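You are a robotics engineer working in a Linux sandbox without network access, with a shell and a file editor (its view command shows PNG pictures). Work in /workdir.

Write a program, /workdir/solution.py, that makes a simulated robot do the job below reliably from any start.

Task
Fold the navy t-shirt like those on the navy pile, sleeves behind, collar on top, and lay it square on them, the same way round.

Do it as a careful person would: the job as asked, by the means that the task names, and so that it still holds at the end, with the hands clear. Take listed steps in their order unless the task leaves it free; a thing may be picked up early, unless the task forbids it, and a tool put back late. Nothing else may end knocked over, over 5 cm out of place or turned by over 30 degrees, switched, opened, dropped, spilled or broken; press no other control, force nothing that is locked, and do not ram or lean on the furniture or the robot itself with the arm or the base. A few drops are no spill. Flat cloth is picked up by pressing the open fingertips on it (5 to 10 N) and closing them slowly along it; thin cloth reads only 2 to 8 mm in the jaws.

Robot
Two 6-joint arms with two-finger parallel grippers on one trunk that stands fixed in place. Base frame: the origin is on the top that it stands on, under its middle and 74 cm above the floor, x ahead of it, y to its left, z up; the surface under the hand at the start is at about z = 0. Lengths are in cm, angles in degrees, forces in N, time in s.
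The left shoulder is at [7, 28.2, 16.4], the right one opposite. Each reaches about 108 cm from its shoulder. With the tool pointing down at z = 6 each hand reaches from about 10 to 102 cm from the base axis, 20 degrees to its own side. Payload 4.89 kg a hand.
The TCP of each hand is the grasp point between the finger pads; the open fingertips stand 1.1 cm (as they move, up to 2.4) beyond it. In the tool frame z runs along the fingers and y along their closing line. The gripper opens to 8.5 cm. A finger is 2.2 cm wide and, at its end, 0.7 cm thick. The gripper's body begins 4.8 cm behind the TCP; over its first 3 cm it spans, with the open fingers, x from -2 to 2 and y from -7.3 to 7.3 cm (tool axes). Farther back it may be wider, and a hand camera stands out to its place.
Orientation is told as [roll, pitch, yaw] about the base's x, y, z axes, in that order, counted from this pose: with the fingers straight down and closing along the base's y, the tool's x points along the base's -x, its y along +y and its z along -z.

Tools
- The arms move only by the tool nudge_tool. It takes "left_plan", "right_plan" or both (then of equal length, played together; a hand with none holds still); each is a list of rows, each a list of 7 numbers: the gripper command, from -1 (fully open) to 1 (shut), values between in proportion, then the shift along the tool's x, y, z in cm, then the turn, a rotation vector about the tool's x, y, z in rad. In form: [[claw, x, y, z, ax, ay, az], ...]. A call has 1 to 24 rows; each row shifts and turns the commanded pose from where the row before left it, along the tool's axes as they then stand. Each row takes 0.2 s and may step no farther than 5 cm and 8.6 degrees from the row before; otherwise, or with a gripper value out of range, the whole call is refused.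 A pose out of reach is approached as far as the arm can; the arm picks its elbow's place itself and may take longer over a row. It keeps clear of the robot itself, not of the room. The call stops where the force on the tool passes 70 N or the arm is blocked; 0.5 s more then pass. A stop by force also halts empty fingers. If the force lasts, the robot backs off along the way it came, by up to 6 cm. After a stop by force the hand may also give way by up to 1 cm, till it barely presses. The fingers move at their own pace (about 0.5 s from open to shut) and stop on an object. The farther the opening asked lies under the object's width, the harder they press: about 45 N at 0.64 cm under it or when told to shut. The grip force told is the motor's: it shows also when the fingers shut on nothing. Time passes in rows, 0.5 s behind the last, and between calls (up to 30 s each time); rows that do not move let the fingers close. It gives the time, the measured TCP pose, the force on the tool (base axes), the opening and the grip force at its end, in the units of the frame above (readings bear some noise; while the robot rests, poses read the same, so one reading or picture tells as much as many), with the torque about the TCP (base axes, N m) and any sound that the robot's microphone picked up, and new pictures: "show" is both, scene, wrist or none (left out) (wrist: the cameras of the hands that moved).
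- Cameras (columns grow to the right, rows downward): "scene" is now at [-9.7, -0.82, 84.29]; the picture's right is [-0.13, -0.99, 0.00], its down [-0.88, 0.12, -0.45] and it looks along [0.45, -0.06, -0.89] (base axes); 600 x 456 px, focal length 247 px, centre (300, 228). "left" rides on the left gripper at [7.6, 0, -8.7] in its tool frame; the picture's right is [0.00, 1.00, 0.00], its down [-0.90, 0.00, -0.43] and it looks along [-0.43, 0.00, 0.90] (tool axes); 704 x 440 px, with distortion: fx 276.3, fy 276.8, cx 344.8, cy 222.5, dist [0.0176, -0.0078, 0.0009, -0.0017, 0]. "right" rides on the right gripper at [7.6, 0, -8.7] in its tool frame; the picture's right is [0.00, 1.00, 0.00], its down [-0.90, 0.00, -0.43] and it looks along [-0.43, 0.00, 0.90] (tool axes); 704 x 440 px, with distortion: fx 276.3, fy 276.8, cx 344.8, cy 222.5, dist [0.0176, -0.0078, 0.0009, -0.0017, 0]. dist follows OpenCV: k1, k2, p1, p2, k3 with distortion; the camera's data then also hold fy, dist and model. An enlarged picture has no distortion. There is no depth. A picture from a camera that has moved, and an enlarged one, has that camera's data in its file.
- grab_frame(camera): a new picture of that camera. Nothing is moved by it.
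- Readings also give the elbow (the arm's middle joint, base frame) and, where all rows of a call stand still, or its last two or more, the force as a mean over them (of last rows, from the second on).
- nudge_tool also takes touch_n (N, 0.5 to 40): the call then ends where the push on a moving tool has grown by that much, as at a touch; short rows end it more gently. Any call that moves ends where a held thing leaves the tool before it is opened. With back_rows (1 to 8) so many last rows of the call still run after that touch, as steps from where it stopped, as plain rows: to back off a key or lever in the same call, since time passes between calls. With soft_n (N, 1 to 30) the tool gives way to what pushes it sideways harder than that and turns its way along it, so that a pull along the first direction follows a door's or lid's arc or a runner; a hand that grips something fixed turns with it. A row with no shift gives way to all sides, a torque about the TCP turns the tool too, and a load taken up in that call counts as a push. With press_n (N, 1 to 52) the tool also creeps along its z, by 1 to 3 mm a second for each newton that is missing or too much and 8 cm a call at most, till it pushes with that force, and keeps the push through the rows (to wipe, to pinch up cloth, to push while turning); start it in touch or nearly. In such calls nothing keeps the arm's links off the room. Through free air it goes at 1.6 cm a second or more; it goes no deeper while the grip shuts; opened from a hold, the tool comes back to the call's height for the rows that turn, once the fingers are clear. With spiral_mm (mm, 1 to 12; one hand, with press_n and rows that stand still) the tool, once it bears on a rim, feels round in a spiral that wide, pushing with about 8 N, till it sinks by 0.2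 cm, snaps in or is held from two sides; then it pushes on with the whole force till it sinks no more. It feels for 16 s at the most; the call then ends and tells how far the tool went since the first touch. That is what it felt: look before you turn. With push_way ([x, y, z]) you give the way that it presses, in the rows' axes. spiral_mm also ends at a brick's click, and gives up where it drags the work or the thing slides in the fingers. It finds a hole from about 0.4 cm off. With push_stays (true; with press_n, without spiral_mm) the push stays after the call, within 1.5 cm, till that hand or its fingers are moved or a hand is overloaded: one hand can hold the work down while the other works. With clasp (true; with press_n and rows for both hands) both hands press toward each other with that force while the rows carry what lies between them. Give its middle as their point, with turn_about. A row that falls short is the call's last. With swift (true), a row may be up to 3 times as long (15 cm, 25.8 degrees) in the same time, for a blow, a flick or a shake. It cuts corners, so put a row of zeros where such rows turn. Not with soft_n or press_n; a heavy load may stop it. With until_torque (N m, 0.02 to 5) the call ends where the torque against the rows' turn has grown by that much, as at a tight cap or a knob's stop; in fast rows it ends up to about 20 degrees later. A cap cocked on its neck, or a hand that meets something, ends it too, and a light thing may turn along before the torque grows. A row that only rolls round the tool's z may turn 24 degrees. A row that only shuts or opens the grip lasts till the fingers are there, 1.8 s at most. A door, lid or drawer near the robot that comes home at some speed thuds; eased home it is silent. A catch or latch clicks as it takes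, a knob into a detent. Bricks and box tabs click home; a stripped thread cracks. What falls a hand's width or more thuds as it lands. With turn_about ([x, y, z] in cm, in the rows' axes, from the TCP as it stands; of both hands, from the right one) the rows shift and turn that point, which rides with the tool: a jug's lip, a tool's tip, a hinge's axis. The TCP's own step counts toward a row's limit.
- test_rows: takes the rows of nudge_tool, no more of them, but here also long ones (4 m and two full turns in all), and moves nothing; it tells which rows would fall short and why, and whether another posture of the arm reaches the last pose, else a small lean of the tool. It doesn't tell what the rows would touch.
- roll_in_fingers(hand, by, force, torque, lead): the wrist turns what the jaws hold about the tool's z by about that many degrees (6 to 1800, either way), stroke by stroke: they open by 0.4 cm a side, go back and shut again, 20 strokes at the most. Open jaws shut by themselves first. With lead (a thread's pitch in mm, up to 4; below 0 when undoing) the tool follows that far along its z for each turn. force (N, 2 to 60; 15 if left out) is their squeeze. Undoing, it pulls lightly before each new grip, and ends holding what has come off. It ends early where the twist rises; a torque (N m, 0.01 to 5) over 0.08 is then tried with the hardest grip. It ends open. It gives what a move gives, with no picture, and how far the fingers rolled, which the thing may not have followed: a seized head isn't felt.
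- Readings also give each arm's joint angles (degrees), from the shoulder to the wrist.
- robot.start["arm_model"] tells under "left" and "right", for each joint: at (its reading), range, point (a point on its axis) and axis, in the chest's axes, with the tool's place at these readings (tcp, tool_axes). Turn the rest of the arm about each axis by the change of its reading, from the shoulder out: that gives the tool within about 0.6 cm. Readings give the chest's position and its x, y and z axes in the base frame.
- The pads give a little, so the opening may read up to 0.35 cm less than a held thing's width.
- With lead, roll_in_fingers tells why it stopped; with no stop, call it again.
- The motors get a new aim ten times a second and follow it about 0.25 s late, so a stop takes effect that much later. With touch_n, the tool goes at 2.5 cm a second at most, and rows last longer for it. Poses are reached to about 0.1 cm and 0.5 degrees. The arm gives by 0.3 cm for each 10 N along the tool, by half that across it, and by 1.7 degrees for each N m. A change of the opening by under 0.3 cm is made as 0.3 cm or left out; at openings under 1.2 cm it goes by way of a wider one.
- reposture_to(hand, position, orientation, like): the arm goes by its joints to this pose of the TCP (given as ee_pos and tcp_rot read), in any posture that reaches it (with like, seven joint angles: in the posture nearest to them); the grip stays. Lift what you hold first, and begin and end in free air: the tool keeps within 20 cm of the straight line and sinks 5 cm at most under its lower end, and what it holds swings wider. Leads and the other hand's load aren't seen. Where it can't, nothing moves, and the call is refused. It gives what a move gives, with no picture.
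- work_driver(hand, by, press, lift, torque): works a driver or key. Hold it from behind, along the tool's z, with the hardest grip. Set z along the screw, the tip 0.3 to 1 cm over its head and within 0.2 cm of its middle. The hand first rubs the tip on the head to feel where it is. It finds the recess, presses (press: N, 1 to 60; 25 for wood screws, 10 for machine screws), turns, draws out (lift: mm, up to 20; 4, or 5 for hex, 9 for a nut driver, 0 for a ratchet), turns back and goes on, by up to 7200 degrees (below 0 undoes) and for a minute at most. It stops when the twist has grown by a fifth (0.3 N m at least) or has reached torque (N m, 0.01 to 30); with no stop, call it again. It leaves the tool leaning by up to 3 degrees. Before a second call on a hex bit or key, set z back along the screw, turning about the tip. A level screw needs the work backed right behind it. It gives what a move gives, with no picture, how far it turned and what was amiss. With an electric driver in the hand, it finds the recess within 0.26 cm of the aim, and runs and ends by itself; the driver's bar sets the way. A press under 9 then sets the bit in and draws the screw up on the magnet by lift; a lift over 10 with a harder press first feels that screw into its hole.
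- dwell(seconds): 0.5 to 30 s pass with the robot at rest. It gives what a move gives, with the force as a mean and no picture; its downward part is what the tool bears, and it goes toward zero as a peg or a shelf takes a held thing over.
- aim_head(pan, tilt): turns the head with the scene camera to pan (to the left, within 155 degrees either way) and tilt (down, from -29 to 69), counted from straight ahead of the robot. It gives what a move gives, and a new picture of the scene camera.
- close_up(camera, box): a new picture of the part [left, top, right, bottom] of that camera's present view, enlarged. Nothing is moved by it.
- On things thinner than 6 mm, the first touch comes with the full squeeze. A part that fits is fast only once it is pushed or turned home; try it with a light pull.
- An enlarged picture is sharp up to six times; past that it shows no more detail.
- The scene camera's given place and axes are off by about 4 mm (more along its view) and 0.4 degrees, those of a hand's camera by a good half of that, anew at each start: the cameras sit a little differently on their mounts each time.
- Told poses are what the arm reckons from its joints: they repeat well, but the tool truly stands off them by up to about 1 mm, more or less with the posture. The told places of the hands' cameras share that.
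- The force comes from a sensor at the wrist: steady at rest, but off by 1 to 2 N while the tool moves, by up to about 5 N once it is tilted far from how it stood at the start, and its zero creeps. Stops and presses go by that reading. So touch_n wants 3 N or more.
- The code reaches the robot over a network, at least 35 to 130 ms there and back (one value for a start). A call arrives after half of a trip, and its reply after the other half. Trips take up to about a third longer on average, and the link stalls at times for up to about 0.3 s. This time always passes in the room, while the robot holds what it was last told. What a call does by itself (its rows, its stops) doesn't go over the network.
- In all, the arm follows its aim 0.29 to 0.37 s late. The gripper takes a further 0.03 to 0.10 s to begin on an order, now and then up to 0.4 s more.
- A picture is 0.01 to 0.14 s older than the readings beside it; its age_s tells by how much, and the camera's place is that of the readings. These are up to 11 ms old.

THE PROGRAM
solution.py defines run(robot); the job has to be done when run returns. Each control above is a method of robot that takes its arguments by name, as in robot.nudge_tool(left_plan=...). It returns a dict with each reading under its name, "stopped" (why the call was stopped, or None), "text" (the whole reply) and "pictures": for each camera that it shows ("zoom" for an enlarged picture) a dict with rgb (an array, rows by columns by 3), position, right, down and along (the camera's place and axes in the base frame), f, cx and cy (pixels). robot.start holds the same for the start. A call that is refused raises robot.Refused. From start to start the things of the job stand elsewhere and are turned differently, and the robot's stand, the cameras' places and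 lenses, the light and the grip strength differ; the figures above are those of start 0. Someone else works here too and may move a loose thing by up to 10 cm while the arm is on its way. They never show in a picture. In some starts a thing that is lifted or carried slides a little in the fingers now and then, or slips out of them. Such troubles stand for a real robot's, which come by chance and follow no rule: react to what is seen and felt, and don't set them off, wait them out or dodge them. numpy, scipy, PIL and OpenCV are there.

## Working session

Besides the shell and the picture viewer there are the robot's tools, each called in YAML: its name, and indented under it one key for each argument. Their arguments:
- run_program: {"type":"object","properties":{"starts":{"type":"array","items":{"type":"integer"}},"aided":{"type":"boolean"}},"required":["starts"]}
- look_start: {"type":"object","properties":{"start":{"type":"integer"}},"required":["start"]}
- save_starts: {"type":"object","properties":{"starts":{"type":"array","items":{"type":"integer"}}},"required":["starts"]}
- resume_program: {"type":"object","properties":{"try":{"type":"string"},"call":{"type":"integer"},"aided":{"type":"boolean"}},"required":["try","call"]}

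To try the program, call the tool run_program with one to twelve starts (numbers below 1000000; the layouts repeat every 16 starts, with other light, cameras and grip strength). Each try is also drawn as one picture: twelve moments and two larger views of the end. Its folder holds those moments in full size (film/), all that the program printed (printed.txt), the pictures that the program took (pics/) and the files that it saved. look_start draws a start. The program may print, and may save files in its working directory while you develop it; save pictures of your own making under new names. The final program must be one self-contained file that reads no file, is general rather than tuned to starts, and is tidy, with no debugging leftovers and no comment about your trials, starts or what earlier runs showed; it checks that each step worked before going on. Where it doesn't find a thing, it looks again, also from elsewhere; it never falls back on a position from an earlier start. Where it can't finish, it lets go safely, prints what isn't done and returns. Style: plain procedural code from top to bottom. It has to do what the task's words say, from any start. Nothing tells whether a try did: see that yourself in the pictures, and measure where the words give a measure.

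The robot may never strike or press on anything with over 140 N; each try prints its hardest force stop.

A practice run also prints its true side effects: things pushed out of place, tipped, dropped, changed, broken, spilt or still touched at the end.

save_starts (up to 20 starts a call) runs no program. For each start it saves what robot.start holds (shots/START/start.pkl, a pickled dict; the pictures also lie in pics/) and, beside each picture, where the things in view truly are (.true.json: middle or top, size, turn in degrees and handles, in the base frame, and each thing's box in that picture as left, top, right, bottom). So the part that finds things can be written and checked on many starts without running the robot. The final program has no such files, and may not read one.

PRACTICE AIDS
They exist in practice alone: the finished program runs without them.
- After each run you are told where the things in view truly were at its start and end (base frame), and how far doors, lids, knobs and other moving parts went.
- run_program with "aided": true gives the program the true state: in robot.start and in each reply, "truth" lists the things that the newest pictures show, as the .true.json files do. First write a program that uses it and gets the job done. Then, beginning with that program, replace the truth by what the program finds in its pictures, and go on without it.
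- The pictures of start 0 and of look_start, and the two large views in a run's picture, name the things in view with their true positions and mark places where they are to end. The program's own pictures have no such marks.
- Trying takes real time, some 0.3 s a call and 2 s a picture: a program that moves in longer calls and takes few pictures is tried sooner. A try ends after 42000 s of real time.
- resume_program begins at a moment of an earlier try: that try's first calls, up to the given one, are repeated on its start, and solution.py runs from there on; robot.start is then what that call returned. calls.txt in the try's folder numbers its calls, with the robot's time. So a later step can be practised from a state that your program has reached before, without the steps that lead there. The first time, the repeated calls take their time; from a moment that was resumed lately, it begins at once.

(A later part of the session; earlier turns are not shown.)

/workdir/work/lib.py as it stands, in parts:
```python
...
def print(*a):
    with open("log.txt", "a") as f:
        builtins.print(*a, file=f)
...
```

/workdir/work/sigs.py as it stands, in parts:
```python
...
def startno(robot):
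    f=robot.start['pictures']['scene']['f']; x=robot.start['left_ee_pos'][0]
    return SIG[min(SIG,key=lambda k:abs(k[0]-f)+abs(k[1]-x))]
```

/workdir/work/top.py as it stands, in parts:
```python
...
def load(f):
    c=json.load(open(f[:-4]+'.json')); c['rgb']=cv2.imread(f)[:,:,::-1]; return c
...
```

View /workdir/work/v.png

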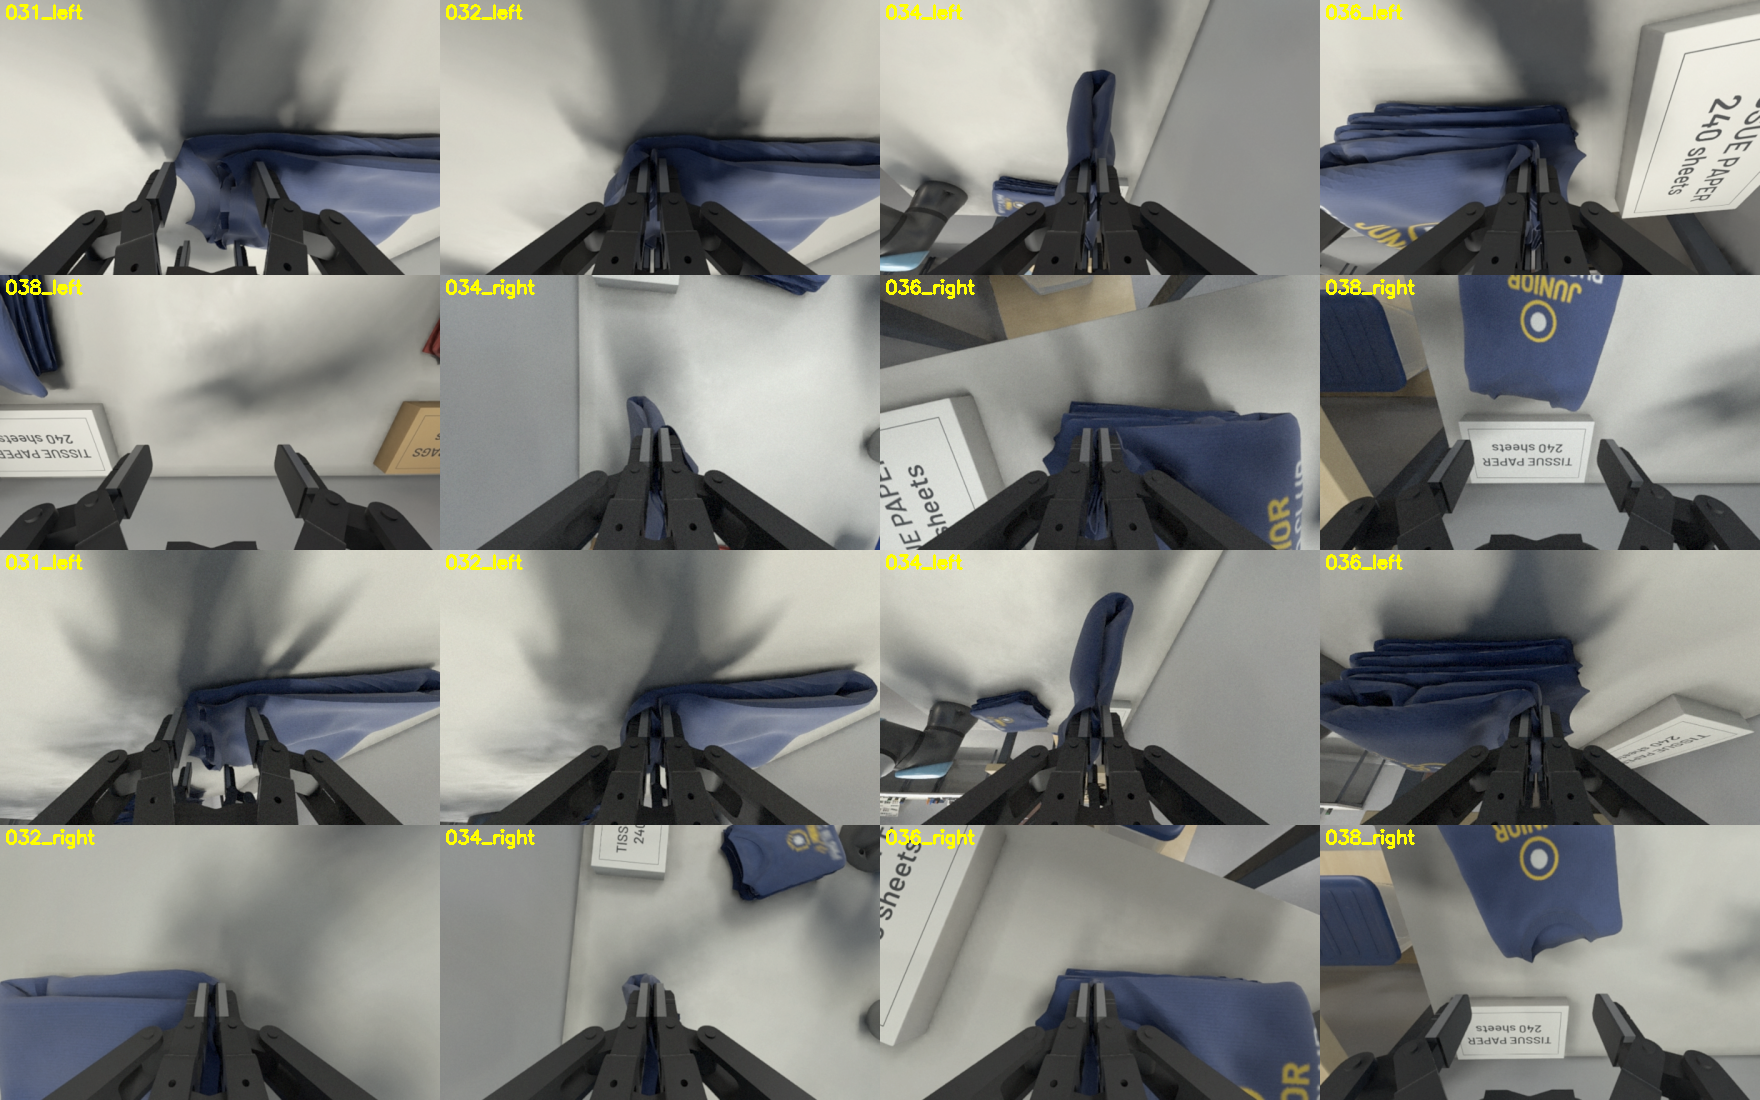

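View /workdir/runs/009_start7/film.png

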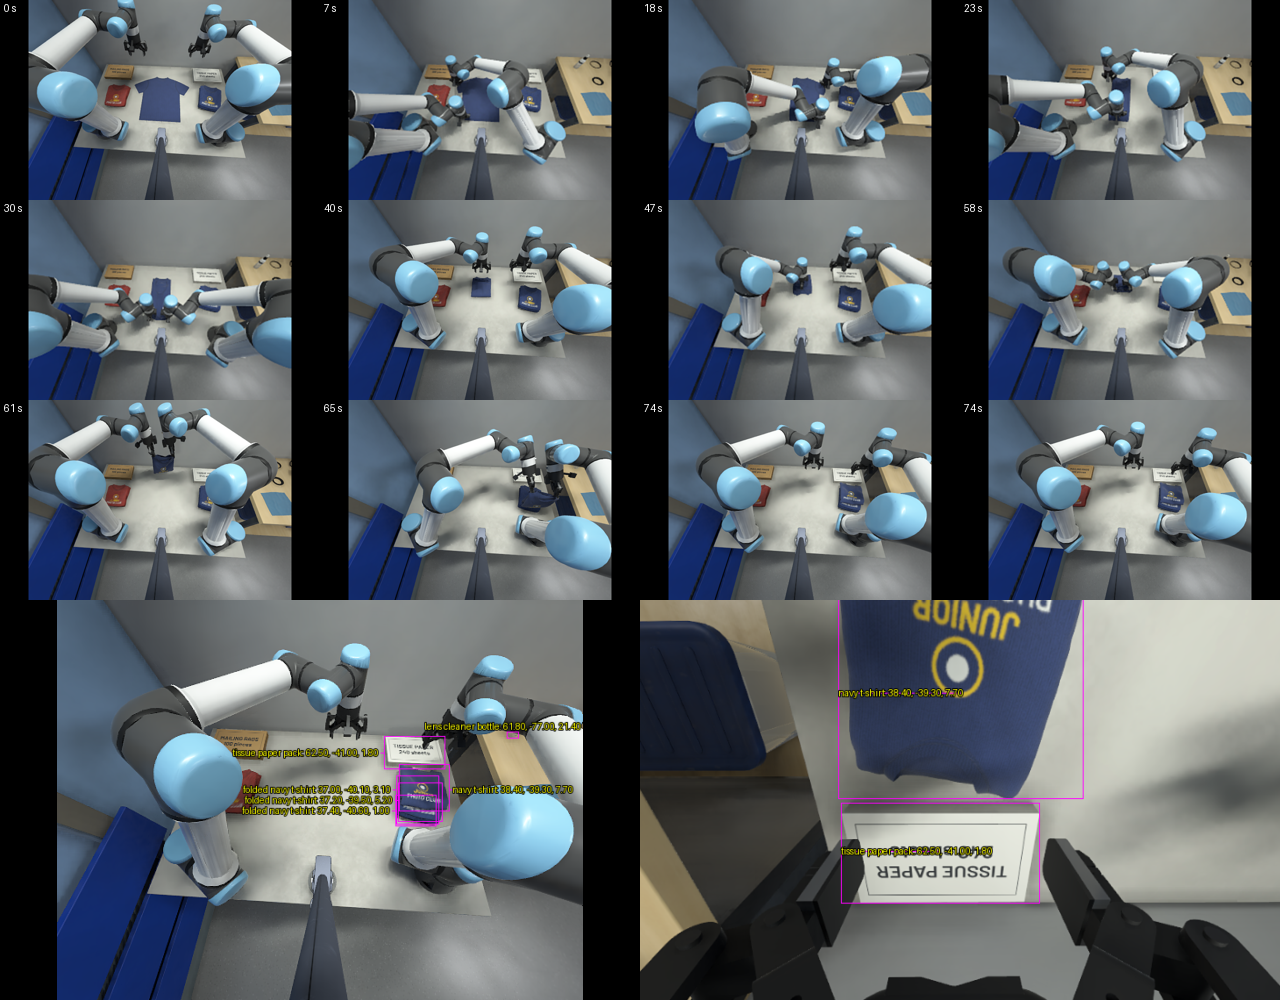

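```bash
cd /workdir; cat > work/base.py <<'E'
import cv2
import numpy as np
from scipy.spatial.transform import Rotation

HANDS = {"left": 1, "right": -1}
UP = np.array([0.0, 0.0, 1.0])
TIP = 2.35                              # nearly shut fingertips stand this far beyond the TCP
CAMERA = np.array([7.6, 0.0, -8.7])     # hand camera in the tool frame
CELL = 0.15                             # cm per pixel of a top view

state = {"robot": None, "reading": None, "claw": {}}


class Unfinished(Exception):
    """The job cannot be carried on; the text says what is wrong."""


# ---------------------------------------------------------------- geometry

def unit(heading):
    return np.array([np.cos(np.radians(heading)), np.sin(np.radians(heading)), 0.0])


def about(axis, degrees):
    return Rotation.from_rotvec(np.asarray(axis, float) * np.radians(degrees)).as_matrix()


def upright(heading):
    """Tool straight down, closing across the heading, its camera looking along it."""
    return about(UP, heading) @ np.diag([-1.0, 1.0, -1.0])


def at_tip(tip, frame):
    """The pose that puts the fingertips at a point."""
    return tip - TIP * frame[:, 2], frame


def blend(a, b, part):
    return a @ Rotation.from_rotvec(Rotation.from_matrix(a.T @ b).as_rotvec() * part).as_matrix()


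# ------------------------------------------------------------------ motion

def pose(hand):
    reading = state["reading"]
    turn = Rotation.from_euler("xyz", reading[hand + "_tcp_rot"], degrees=True).as_matrix()
    return np.array(reading[hand + "_ee_pos"], float), turn @ upright(0)


def claw(width):
    return float(np.clip(1 - 2 * width / 8.5, -1, 1))


def rows_for(start, path):
    """Rows that lead from a pose through a list of (position, frame, opening)."""
    p, r = start[:2]
    rows = []
    for q, s, width in path:
        rows.append([claw(width)] + (r.T @ (q - p)).tolist()
                    + Rotation.from_matrix(r.T @ s).as_rotvec().tolist())
        p, r = q, s
    return rows


def feasible(legs):
    """Whether the arms can pass through these poses together."""
    count = max(len(path) for path in legs.values())
    plans = {hand + "_plan": rows_for(pose(hand), path + path[-1:] * (count - len(path)))
             for hand, path in legs.items()}
    try:
        text = state["robot"].test_rows(**plans)["text"]
    except state["robot"].Refused as refusal:
        text = str(refusal)
    if "every row" not in text: log("   no:", text.replace("\n", " | ")[:170])
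    return "every row" in text


def move(legs, step=4.5, turn=8.3, **options):
    """Take the hands together along straight legs; each leg ends at (position, frame, opening)."""
    now = {hand: pose(hand) for hand in legs}
    paths = {hand: [pose(hand)] for hand in legs}
    for k in range(max(len(path) for path in legs.values())):
        goal = {hand: path[min(k, len(path) - 1)] for hand, path in legs.items()}
        count = int(np.ceil(max(max(np.linalg.norm(goal[hand][0] - now[hand][0]) / step,
                                    np.degrees(Rotation.from_matrix(now[hand][1].T @ goal[hand][1]).magnitude()) / turn)
                                for hand in legs) + 1e-6))
        for hand in legs:
            (p, r), (q, s, width) = now[hand][:2], goal[hand]
            paths[hand] += [(p + (q - p) * i / count, blend(r, s, i / count), width) for i in range(1, count + 1)]
        now = goal
    total = len(paths[hand]) - 1
    size = int(np.ceil(total / np.ceil(total / 24)))
    show = options.pop("show", "none")
    for i in range(0, total, size):
        plans = {hand + "_plan": rows_for(pose(hand), path[i + 1:i + 1 + size]) for hand, path in paths.items()}
        state["reading"] = state["robot"].nudge_tool(**plans, **options, show=show if i + size >= total else "none")
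        if state["reading"]["stopped"]:
            log("   stopped:", state["reading"]["stopped"])
            return False
    return True


# ------------------------------------------------------------------ vision

def top_view(picture, z, centre, reach):
    """The picture as seen from above on the plane at height z; rows run along x, columns along y."""
    steps = np.arange(-reach, reach, CELL)
    x, y = np.meshgrid(centre[0] + steps, centre[1] + steps, indexing="ij")
    rays = np.dstack([x, y, np.full_like(x, z)]) - picture["position"]
    depth = np.maximum(rays @ picture["along"], 1e-3)
    a, b = rays @ picture["right"] / depth, rays @ picture["down"] / depth
    r2 = np.minimum(a * a + b * b, 4)
    k1, k2, p1, p2, k3 = picture.get("dist", np.zeros(5))
    gain = 1 + k1 * r2 + k2 * r2 ** 2 + k3 * r2 ** 3
    a, b = a * gain + 2 * p1 * a * b + p2 * (r2 + 2 * a * a), b * gain + p1 * (r2 + 2 * b * b) + 2 * p2 * a * b
    columns = picture["cx"] + picture["f"] * a - 0.5
    rows = picture["cy"] + picture.get("fy", picture["f"]) * b - 0.5
    rgb = cv2.GaussianBlur(np.asarray(picture["rgb"], np.float32), (0, 0), 0.7)
    return cv2.remap(rgb, np.clip(columns, -9, 9999).astype(np.float32), np.clip(rows, -9, 9999).astype(np.float32),
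                     cv2.INTER_LINEAR)


def navy_mask(view):
    """Navy pixels of a top view, with the colour cast taken from the bare table."""
    light = view.sum(axis=2)
    table = np.median(view[light >= np.percentile(light[light > 0], 65)], axis=0)
    r, g, b = np.moveaxis(view / table + 0.03, 2, 0)
    mask = ((b > 1.3 * r) & (b > 1.23 * g) & (g < 1.33 * r) & (b < 2.4 * r)).astype(np.uint8)
    mask = cv2.morphologyEx(mask, cv2.MORPH_OPEN, np.ones((3, 3), np.uint8))
    return cv2.morphologyEx(mask, cv2.MORPH_CLOSE, np.ones((5, 5), np.uint8))


def outlines(mask, centre, reach):
    """The outlines of a mask's patches as points on the table, the largest first."""
    contours = cv2.findContours(mask, cv2.RETR_EXTERNAL, cv2.CHAIN_APPROX_NONE)[0]
    found = [np.c_[c[:, 0, ::-1] * CELL + centre[:2] - reach, np.zeros(len(c))] for c in contours]
    return sorted((line for line in found if area(line) > 40), key=area, reverse=True)


def area(line):
    return cv2.contourArea(line[:, :2].astype(np.float32))


def centroid(line):
    m = cv2.moments(line[:, :2].astype(np.float32))
    return np.array([m["m10"] / m["m00"], m["m01"] / m["m00"], 0.0])


def extreme(line, direction):
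    """The corner of an outline that lies farthest in a direction."""
    score = line @ direction / np.linalg.norm(direction)
    return line[score > score.max() - 0.1].mean(axis=0)


def rectangle(line, heading):
    """Middle, heading (the one nearest to that given), length and width of the box round an outline."""
    (x, y), _, angle = cv2.minAreaRect(line[:, :2].astype(np.float32))
    heading += (angle - heading + 45) % 90 - 45
    return np.array([x, y, 0.0]), heading, np.ptp(line @ unit(heading)), np.ptp(line @ unit(heading + 90))


def survey(picture):
    """Rough places of the spread shirt and of the navy pile in a scene picture, or None."""
    centre, reach = np.array([40.0, 0.0, 0.0]), 66
    mask = navy_mask(top_view(picture, 1.0, centre, reach))
    mask[:int((reach - 32) / CELL)] = mask[int((reach + 34) / CELL):] = 0
    mask = cv2.morphologyEx(mask, cv2.MORPH_OPEN, np.ones((13, 13), np.uint8))
    found = outlines(mask, centre, reach)
    log("survey", [(int(area(f)), centroid(f)[:2].round().tolist()) for f in found])
    return found
E
cat > work/t1.py <<'E'
import pickle,os,json
def log(*a): print(*a,end=' ')
exec(open('work/base.py').read())
for n in sorted(map(int,os.listdir('shots'))):
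    s=pickle.load(open(f'shots/{n}/start.pkl','rb')); print(n,end=' '); survey(s['pictures']['scene']); print()
E
python3 work/t1.py
```

```text
0 survey [(1467, [37.0, 2.0]), (415, [33.0, -37.0])] 
1 survey [(1465, [37.0, 11.0]), (420, [37.0, -30.0])] 
2 survey [(1510, [37.0, 3.0]), (426, [36.0, -40.0])] 
3 survey [(1475, [37.0, 10.0]), (417, [27.0, -27.0])] 
4 survey [(1476, [36.0, 7.0]), (318, [28.0, -33.0])] 
5 survey [(1428, [36.0, -8.0]), (180, [34.0, -48.0])] 
6 survey [(1485, [36.0, 12.0]), (426, [35.0, -29.0])] 
7 survey [(1509, [37.0, 2.0]), (346, [39.0, -41.0])] 
8 survey [(1479, [37.0, 12.0]), (409, [24.0, -23.0])] 
9 survey [(1445, [37.0, 12.0]), (312, [29.0, -27.0])] 
10 survey [(1437, [37.0, 2.0]), (413, [31.0, -37.0])] 
11 survey [(1450, [36.0, -4.0]), (416, [39.0, -42.0])] 
12 survey [(1463, [31.0, 7.0]), (417, [32.0, -34.0])] 
13 survey [(1469, [37.0, 1.0]), (422, [33.0, -43.0])] 
14 survey [(1470, [36.0, 12.0]), (317, [25.0, -22.0])] 
15 survey [(1447, [36.0, 13.0]), (404, [27.0, -26.0])] 
16 survey [(1499, [38.0, 1.0]), (253, [36.0, -35.0])] 
18 survey [(1479, [36.0, 2.0]), (302, [36.0, -40.0])] 
23 survey [(1534, [38.0, 2.0]), (448, [39.0, -42.0])] 
26 survey [(1507, [37.0, 2.0]), (321, [32.0, -36.0])] 
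29 survey [(1492, [37.0, 2.0]), (424, [33.0, -41.0])] 
32 survey [(1479, [36.0, 3.0]), (317, [34.0, -36.0])] 
34 survey [(1500, [36.0, 2.0]), (434, [35.0, -41.0])] 
39 survey [(1502, [37.0, 1.0]), (443, [38.0, -43.0])] 
```

```bash
cd /workdir; python3 - <<'E'
s=open('work/base.py').read()
s=s[:s.index('def survey(')]
open('work/base.py','w').write(s)
E
cat > work/steps.py <<'E'
def view_pose(target, distance, heading=0, pitch=0):
    """The pose from which a hand's camera sees a spot clear of its open fingers."""
    frame = about(unit(90), pitch) @ upright(heading)
    ray = frame @ about(unit(90), -16) @ UP
    return target - distance * ray - frame @ CAMERA, frame, 8.5


def outline_near(picture, z, spot, reach=42):
    """The outline of the navy patch at a spot, or None."""
    found = outlines(navy_mask(top_view(picture, z, spot, reach)), spot, reach)
    return min(found, key=lambda line: np.linalg.norm(centroid(line) - spot * [1, 1, 0]) / area(line) ** 0.5, default=None)


def find_roughly():
    """Rough places of the spread shirt and of the navy pile, from the scene camera."""
    centre, reach = np.array([40.0, 0.0, 0.0]), 66
    picture = state["reading"]["pictures"]["scene"]
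    mask = navy_mask(top_view(picture, 1.0, centre, reach))
    mask[:int((reach - 32) / CELL)] = mask[int((reach + 34) / CELL):] = 0
    found = outlines(cv2.morphologyEx(mask, cv2.MORPH_OPEN, np.ones((13, 13), np.uint8)), centre, reach)
    return centroid(found[0]), centroid(found[1])


def mirror_axis(line):
    """The heading from hem to collar of a spread shirt."""
    middle = centroid(line)
    points = (line - middle)[::4]

    def misfit(heading):
        across = unit(heading + 90)
        return cKDTree(points).query(points - 2 * np.outer(points @ across, across))[0].mean()

    heading = min(np.arange(-90, 90, 3.0), key=misfit)
    heading = min(np.arange(heading - 3, heading + 3, 0.25), key=misfit)
    cuff = extreme(points, unit(heading + 90))
    return heading if cuff @ unit(heading) > 0 else heading - np.copysign(180, heading)


def height_of_print(pictures, spot):
    """The height at which two pictures of a printed shirt agree best."""
    def misfit(z):
        a, b = (top_view(picture, z, spot, 7).sum(axis=2).ravel() for picture in pictures)
        return -np.corrcoef(a, b)[0, 1]

    z = min(np.arange(0, 16, 0.5), key=misfit)
    return min(np.arange(z - 0.5, z + 0.5, 0.1), key=misfit)


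def pile_from(line, z):
    """Middle of the top, heading of the collar, length and width of a pile with this outline."""
    middle, heading, length, width = rectangle(line, 0)
    if width > length:
        heading, length, width = heading + 90, width, length
    along, across = (line - middle) @ unit(heading), (line - middle) @ unit(heading + 90)
    ends = [np.mean(way * along[(way * along > 0) & (abs(across) < 0.42 * width)]) for way in (1, -1)]
    if ends[0] > ends[1]:
        heading -= np.copysign(180, heading)
    log("pile", middle.round(1), round(z, 2), round(heading, 1), round(length, 1), round(width, 1), np.round(ends, 2))
    return {"top": middle + z * UP, "heading": heading, "length": length, "width": width}


def pile_view(top, heading=0):
    return view_pose(top, 34, heading, 20)


def parked(spot, heading=0):
    return np.array([50.0, spot[1] - 30, 26.0]), upright(heading), 8.5


def look(spot, distance, heading, z, other):
    """The outline of the shirt from the left hand's camera, while the right hand goes to a pose."""
    move({"left": [view_pose(spot, distance, heading)], "right": [other]}, show="wrist")
    return outline_near(state["reading"]["pictures"]["left"], z, spot)


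# ------------------------------------------------------------ cloth skills

def pinch(grips, width, force):
    """Press the open fingertips on the cloth and close them, the inner finger keeping its place."""
    plans = {}
    for hand, grip in grips.items():
        shift = (pose(hand)[1].T @ grip["inward"] * width / 8).tolist()
        openings = [width * part if width * part > 1.2 else 0 for part in (0.75, 0.5, 0.25, 0)]
        plans[hand + "_plan"] = ([[claw(width)] + [0] * 6] * 2 + [[claw(w)] + shift + [0] * 3 for w in openings]
                                 + [[1] + [0] * 6])
    state["reading"] = state["robot"].nudge_tool(**plans, press_n=force, show=SHOW)
    log("pinch", brief())
    return holding()


def holding():
    return all(state["reading"][hand + "_gripper_width"] > 0.13 for hand in HANDS)


def let_go():
    """Open both hands a little and lift them straight up."""
    move({hand: [(pose(hand)[0] + rise * UP, pose(hand)[1], 3) for rise in (0.2, 0.5, 1, 7)] for hand in HANDS})


def corner_drop(frame):
    """How far the lowest corner of a leaning fingertip lies below its middle."""
    return 1.1 * abs(frame[2, 0]) * UP


def approach(grip, width):
    """Poses that set the open fingertips on the cloth, the inner one on the grip's pin."""
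    tip = grip["pin"] - grip["inward"] * width / 2 + corner_drop(grip["frame"])
    return [(*at_tip(tip + rise * UP, grip["frame"]), width) for rise in (4, 0)]


def brush_off(end, frame, onward, sink, width=1.8, length=5.0):
    """Poses that open the fingers and draw them on over the pinched edge, so that it lies down flat."""
    stops = [(0.05, 0, 0), (0.3, 0, width), (0.9, -sink, width)]
    stops += [(run, -sink, width) for run in np.arange(2.2, length + 0.5, 1.4)] + [(length + 1, 2, width), (length + 1, 6, width)]
    return [(*at_tip(end + run * onward + rise * UP + corner_drop(frame), frame), opening) for run, rise, opening in stops]


def arc(grip, rows):
    """Poses that carry a pinched edge over to the grip's end."""
    pin, end, frame = grip["pin"], grip["end"], grip["frame"]
    half = np.linalg.norm((end - pin)[:2]) / 2
    path = []
    for part in np.arange(1, rows + 1) / rows:
        across = 0.15 * (1 - np.cos(np.pi * part)) + 0.7 * part
        tip = pin + (end - pin) * [across, across, part] + 0.7 * half * np.sin(np.pi * part) * (1 - 0.25 * part) * UP
        path.append((*at_tip(tip + corner_drop(frame), frame), 0))
    return path


def fold_over(choices, width, rows, sink, length=5.0):
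    """Pinch an edge with both hands and lay it over, by the first choice of grips that is in reach."""
    for grips in choices:
        down = {hand: [grip["via"]] + approach(grip, width) for hand, grip in grips.items()}
        over = {hand: arc(grip, rows) for hand, grip in grips.items()}
        away = {hand: brush_off(grip["end"], grip["frame"], grip["inward"], sink, length=length) for hand, grip in grips.items()}
        if feasible({hand: down[hand] + over[hand][::2] + away[hand][-3:] for hand in grips}):
            break
    else:
        raise Unfinished("the shirt's edge is out of the arms' reach")
    if move(down) and pinch(grips, width, 6) and move(over, step=5, show=SHOW) and holding():
        log("over", brief())
        return move(away)
    let_go()
    return False


def roll(hand, degrees, wait=0, **options):
    """Turn an open hand about the upright, to the left."""
    count = int(np.ceil(abs(degrees) / (16 if wait else 23)))
    plan = [[-1] + [0] * 6] * wait + [[-1, 0, 0, 0, 0, 0, -np.radians(degrees) / count]] * count
    state["reading"] = state["robot"].nudge_tool(**{hand + "_plan": plan}, **options)


# ------------------------------------------------------------------- steps

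def pull_out(line, heading, shift):
    """Slide the spread shirt under the fingertips, leading with its shoulders."""
    along, across = unit(heading), unit(heading + 90)
    middle = centroid(line)
    chest = middle + (np.max((line - middle) @ along) - 7.5) * along
    move({hand: [(chest + 12 * side * across + rise * UP, upright(heading), 6) for rise in (12, 2.3)]
          for hand, side in HANDS.items()})
    slide(HANDS, shift, 6, 6)


def slide(hands, shift, width, force):
    """Press open fingertips on the cloth, move them along and lift them."""
    count = int(np.ceil(np.linalg.norm(shift) / 1.2))
    plans = {hand + "_plan": [[claw(width)] + [0] * 6] * 3 + [[claw(width)] + (pose(hand)[1].T @ shift / count).tolist() + [0] * 3] * count
             for hand in hands}
    state["reading"] = state["robot"].nudge_tool(**plans, press_n=force)
    log("slide", brief())
    move({hand: [(pose(hand)[0] + 7 * UP, pose(hand)[1], width)] for hand in hands})


def side_corners(line, heading, side):
    """The hem's corner and the cuff's upper corner on one side of the shirt."""
    along, outward = unit(heading), side * unit(heading + 90)
    return extreme(line, outward - along), extreme(line, outward + 0.3 * along)


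def fold_side(line, heading, side, flaps):
    """Fold one side in with its sleeve; flaps tells how far the two corners lie outside the crease."""
    along, inward = unit(heading), -side * unit(heading + 90)
    near, far = ("left", "right") if side > 0 else ("right", "left")
    hem, cuff = side_corners(line, heading, side)
    log("side", side, hem.round(1), cuff.round(1), np.round(flaps, 1))
    choices = []
    for pitch in (0, 12, 22, 30, 38):
        grips = {}
        for hand, corner, flap, lean, height in ((near, hem + (0.4 if pitch else 1.3) * along, flaps[0], pitch, P["hs"]),
                                                 (far, cuff - 0.3 * along, flaps[1], 0, 1.0 if side > 0 else 1.3)):
            pin = corner + P["p"] * inward
            frame = about(unit(heading + 90), lean) @ upright(heading)
            via = (hem + 14 * along - 2 * inward if hand == near else cuff + 4 * along + 31 * inward) + 17 * UP
            grips[hand] = {"pin": pin + 0.3 * UP, "end": pin + 2 * (flap - P["p"]) * inward + height * UP,
                           "inward": inward, "frame": frame, "via": (via, frame, P["p"] + 1)}
        choices.append(grips)
    return fold_over(choices, P["p"] + 1, 11, P["dn"])


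def fold_hem(line, heading):
    """Fold the lower half of the strip up over the sleeves, its hem a little short of the shoulders."""
    upper = line[(line - centroid(line)) @ unit(heading) > 0]
    middle, heading, length, width = rectangle(upper, heading)
    along, across = unit(heading), unit(heading + 90)
    corners = {hand: extreme(line, side * across - along) for hand, side in HANDS.items()}
    span = corners["left"] - corners["right"]
    hem_heading = np.degrees(np.arctan2(span[1], span[0])) - 90
    half = np.linalg.norm(span) / 2 - P["inset"]
    end = middle + (length / 2 - P["set"] - P["hp"]) * along
    log("hem", middle.round(1), round(heading, 1), round(width, 1), round(hem_heading, 1), round(np.linalg.norm(span), 1), round(np.ptp(line @ along), 1))
    choices = []
    for lean in (0, 8, 16):
        grips = {}
        for hand, side in HANDS.items():
            frame = about(along, lean if side * middle[1] > 0 else 0) @ upright(heading - 90 * side) if side > 0 else \
                about(along, -lean if side * middle[1] > 0 else 0) @ upright(heading - 90 * side)
            pin = corners[hand] - side * P["inset"] * unit(hem_heading + 90) + P["hp"] * along
            grips[hand] = {"pin": pin + 0.4 * UP, "end": end + side * half * across + P["hh"] * UP, "inward": along, "frame": frame,
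                           "via": (pin + 10 * along + 4 * side * across + 15 * UP, frame, P["hp"] + 1)}
        choices.append(grips)
    return fold_over(choices, P["hp"] + 1, 15, 0, P["hb"])


def spin(middle, heading):
    """Turn the folded shirt half round on the table under the open fingertips."""
    roll("left", 180)
    frame = pose("left")[1]
    move({"left": [(middle + rise * UP, frame, 8.5) for rise in (7, 2.6)]})
    roll("left", -184 - heading, 3, press_n=10)
    log("spin", brief())
    move({"left": [(pose("left")[0] + 6 * UP, pose("left")[1], 8.5)]})


def stack(line, pile):
    """Take the folded shirt by its shoulders, let it hang, and lay it chest up on the pile."""
    middle, heading, length, width = rectangle(line, 0)
    log("packet", middle.round(1), round(heading, 1), round(length, 1), round(width, 1))
    inward, across = unit(heading), unit(heading + 90)
    onward, sideways = unit(pile["heading"]), unit(pile["heading"] + 90)
    opening, hang = P["b"] - P["a"], length - P["b"]
    near_edge = pile["top"] - (length / 2 + P["back"]) * onward
    for end_pitch, end_lean in ((P["te"], P["rg"]), (P["te"], max(P["rg"], 15)), (P["te"], 27), (0, 27), (0, 36)):
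        grips, down, lift, carry, lay, away = {}, {}, {}, {}, {}, {}
        for hand, side in HANDS.items():
            offset = side * (width / 2 - P["v"]) - 0.6 * (P["rg"] > 0)
            hanging = about(inward, -P["rg"]) @ upright(heading - 90 * side)
            pin = middle + (P["b"] - length / 2) * inward + offset * across + 0.9 * UP
            grips[hand] = {"pin": pin, "inward": inward, "frame": about(across, -P["al"]) @ hanging}

            def over_pile(run, rise, pitch, lean):
                frame = about(sideways, pitch) @ about(onward, -lean) @ upright(pile["heading"] - 90 * side)
                return (*at_tip(near_edge + run * onward + offset * sideways + rise * UP + corner_drop(frame), frame), 0)

            down[hand] = [(pin + 5 * side * across + 15 * UP, hanging, opening)] + approach(grips[hand], opening)
            lift[hand] = [(*at_tip(pin + run * inward + rise * UP, hanging), 0)
                          for run, rise in ((1.5, 5), (12, hang - 3), (12, hang + pile["top"][2] + 3))]
            carry[hand] = [over_pile(9, hang + 3.5, 21, 27), over_pile(0.3, hang + 2.5, 35, 27)]
            lay[hand] = [over_pile(0.8, hang, 35, 27), over_pile(0.45 * hang, 0.62 * hang, 35, 27),
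                         over_pile(hang - 3, 5.5, (35 + end_pitch) / 2, (27 + end_lean) / 2), over_pile(hang, P["eh"], end_pitch, end_lean)]
            away[hand] = brush_off(near_edge + hang * onward + offset * sideways + P["eh"] * UP, lay[hand][-1][1], onward, 0, P["ew"], P["eb"])
        if feasible({hand: down[hand] + lift[hand] + carry[hand] + lay[hand] + away[hand][-3:] for hand in HANDS}):
            break
    else:
        raise Unfinished("the pile is out of the arms' reach")
    log("end pose", end_pitch, end_lean)
    if not (move(down, show=SHOW) and pinch(grips, opening, P["pf"]) and move(lift, step=3, show=SHOW) and holding()):
        raise Unfinished("no hold")
    log("hang", brief())
    move(carry, step=3, turn=6, show=SHOW)
    move(lay, step=2.5, show=SHOW)
    log("laid", brief())
    move(away)


def job():
    spot, pile_spot = find_roughly()
    line = look(spot, 50, 0, 0.2, pile_view(pile_spot + 5 * UP + 5 * unit(90)))
    first = state["reading"]["pictures"]["right"]
    pile_spot = centroid(outline_near(first, 5, pile_spot))
    move({"right": [pile_view(pile_spot + 5 * UP - 4 * unit(90))]}, show="wrist")
    second = state["reading"]["pictures"]["right"]
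    z = height_of_print((first, second), pile_spot)
    pile_from(outline_near(first, z, pile_spot), z)
    pile = pile_from(outline_near(second, z, pile_spot), z)
    heading = mirror_axis(line)
    if line[:, 0].min() < 13.5:
        pull_out(line, heading, (16 - line[:, 0].min()) * unit(0))
        spot = spot + 5 * unit(0)
        line = look(spot, 50, 0, 0.2, parked(spot))
        heading = mirror_axis(line)
    left, right = side_corners(line, heading, 1), side_corners(line, heading, -1)
    flaps = [np.linalg.norm(a - b) / 2 - P["F"] for a, b in zip(left, right)]
    log("shirt", centroid(line).round(1), heading, area(line))
    if not fold_side(line, heading, 1, flaps):
        raise Unfinished("side 1")
    line = look(spot, 50, 0, 0.2, parked(spot))
    if not fold_side(line, heading, -1, flaps):
        raise Unfinished("side 2")
    line = look(spot, 40, -90, 0.4, parked(spot, 90))
    truth("strip")
    if not fold_hem(line, heading):
        raise Unfinished("hem")
    spot = spot + 12 * unit(heading)
    line = look(spot, 30, -90, 0.5, pile_view(pile["top"], 90))
    truth("packet")
    middle, heading, length, width = rectangle(line, heading)
    log("packet", middle.round(1), round(heading, 1), round(length, 1), round(width, 1))
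    spin(middle, heading)
    line = look(middle, 30, -90, 0.5, pile_view(pile["top"], 90))
    truth("spun")
    pile = pile_from(outline_near(state["reading"]["pictures"]["right"], z, pile["top"]), z)
    stack(line, pile)
    move({"left": [(pile["top"] + [14, 34, 20], upright(-90), 8.5)], "right": [pile_view(pile["top"] + 2 * UP, 90)]}, show="both")
    truth("end")
    after(pile)


def run(robot):
    state["robot"], state["reading"] = robot, robot.start
    try:
        job()
    except Unfinished as problem:
        let_go()
        print("Not done:", problem)
E
sed -i 's/^from scipy.spatial.transform import Rotation/from scipy.spatial import cKDTree\nfrom scipy.spatial.transform import Rotation/' work/base.py
cat > work/dbg.py <<'E'

import builtins
SHOW = "wrist"
P = dict(p=3.3, dn=0.4, hs=1.0, F=9.6, inset=1.8, set=3.0, hp=3.0, hh=1.6, hb=5.0, a=1.0, b=6.0, v=2.2, rg=15, al=0, pf=8, te=0, eh=1.6, ew=2.2, eb=5.0, back=0.0, nudge=0)
def log(*a):
    with open("log.txt", "a") as f:
        builtins.print(*a, file=f)
print = log
def brief():
    r = state["reading"]
    return f"t={r['clock']} w={r['left_gripper_width']},{r['right_gripper_width']} z={r['left_ee_pos'][2]},{r['right_ee_pos'][2]} {r['stopped'] or ''}"
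def truth(tag):
    for t in state["reading"].get("truth", []):
        if t["name"] == "navy t-shirt":
            log("TRUE", tag, {k: t[k] for k in ("centre", "corners", "own_corners", "neck", "top_z")})
def after(pile):
    if not P["nudge"]: return
    frame = upright(pile["heading"] + 90)
    tip = pile["top"] + 5 * unit(pile["heading"])
    move({"right": [(tip + r * UP, frame, 8.5) for r in (10, 3.0)]})
    slide(["right"], 2 * unit(pile["heading"] + 135), 8.5, P["nudge"])
    move({"right": [pile_view(pile["top"] + 2 * UP, 90)]}, show="wrist"); truth("nudged")
_run = run
def run(robot):
    try: no = startno(robot)
    except Exception: no = None
    P.update(VARIANTS.get(no, {})); log(no, VARIANTS.get(no, {}))
    _run(robot)
E
cat > work/dry.py <<'E'

SHOW = "none"
_at = at_tip
def at_tip(tip, frame): return _at(tip + 2.5 * UP, frame)
def pinch(grips, width, force): return True
def holding(): return True
def pull_out(line, heading, shift): state["shift"] = shift
def spin(middle, heading):
    roll("left", 180); frame = pose("left")[1]
    move({"left": [(middle + 7 * UP, frame, 8.5)]}); roll("left", -184, 1); state["stage"] += 0
_look = look
def look(spot, distance, heading, z, other):
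    line = _look(spot, distance, heading, z, other)
    if "flat" not in state: state["flat"] = line; state["stage"] = 0; return line
    if "shift" in state: state["flat"] = state["flat"] + state.pop("shift"); return state["flat"]
    state["stage"] += 1
    l = state["flat"].copy(); y0 = centroid(l)[1]; top = l[:, 0].max()
    l[:, 1] = np.clip(l[:, 1], y0 - (9.4 if state["stage"] > 1 else 99), y0 + 9.4)
    if state["stage"] > 2: l[:, 0] = np.maximum(l[:, 0], top - 23.5)
    return l
E
cat > work/var.py <<'E'
VARIANTS = {
 0: dict(set=2.0, a=-0.3, b=5.0, rg=0, al=0, pf=6, hh=2.0, nudge=3),
 1: dict(set=2.0, a=-0.3, b=5.0, rg=27, al=8, pf=10, hb=0.5, te=30),
 2: dict(set=2.0, a=-0.3, b=5.0, rg=15, al=10, pf=6, eh=2.2, nudge=6),
 3: dict(set=3.5, a=2.0, b=6.5, rg=0, al=0, pf=6, hh=2.0, eb=8, p=3.0),
 4: dict(set=3.5, a=2.0, b=6.5, rg=27, al=0, pf=8, hb=0.5, eh=2.2, eb=8),
 5: dict(set=3.5, a=2.0, b=6.5, rg=15, al=8, pf=8, hh=2.4, dn=0.2),
 6: dict(set=3.0, a=1.0, b=6.0, rg=15, al=0, pf=8, te=30, nudge=3, dn=0.6),
 8: dict(set=3.0, a=1.0, b=5.5, rg=27, al=8, pf=8, hh=2.0, te=30, eh=1.2),
 9: dict(set=3.5, a=-0.3, b=6.0, rg=15, al=8, pf=8, hb=0.5, eb=8, ew=3.5, p=3.6),
 11: dict(set=3.0, a=1.5, b=5.5, rg=15, al=0, pf=12, hh=2.0, eh=2.6, nudge=6),
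 12: dict(set=3.0, a=1.0, b=6.0, rg=0, al=8, pf=8, hh=2.4, ew=3.5, eh=2.0),
 14: dict(set=1.0, a=-0.5, b=4.0, rg=15, al=10, pf=8, hh=2.0, te=45, eh=1.2),
}
E
head -c 600 work/sigs.py; cat work/base.py work/steps.py work/sigs.py work/var.py work/dbg.py work/dry.py > solution.py; python3 -c "import ast;ast.parse(open('solution.py').read())"
```

```text
SIG = {(278.9, 56.63): 3, (237.3, 51.05): 39, (247.0, 54.08): 23, (260.8, 55.29): 8, (230.0, 66.79): 5, (254.7, 52.01): 26, (255.2, 52.18): 9, (237.0, 54.67): 2, (233.3, 66.02): 11, (243.1, 56.99): 13, (277.8, 63.41): 6, (236.7, 52.42): 14, (245.7, 64.75): 29, (243.5, 52.5): 7, (247.1, 67.51): 0, (233.1, 52.36): 10, (271.8, 55.16): 18, (287.0, 58.48): 15, (237.7, 50.61): 32, (261.1, 46.29): 12, (234.3, 64.92): 16, (274.9, 56.39): 4, (254.7, 60.05): 1, (293.7, 63.13): 34}
def startno(robot):
    f=robot.start['pictures']['scene']['f']; x=robot.start['left_ee_pos'][0]
    return SIG[min(SIG,key=
```

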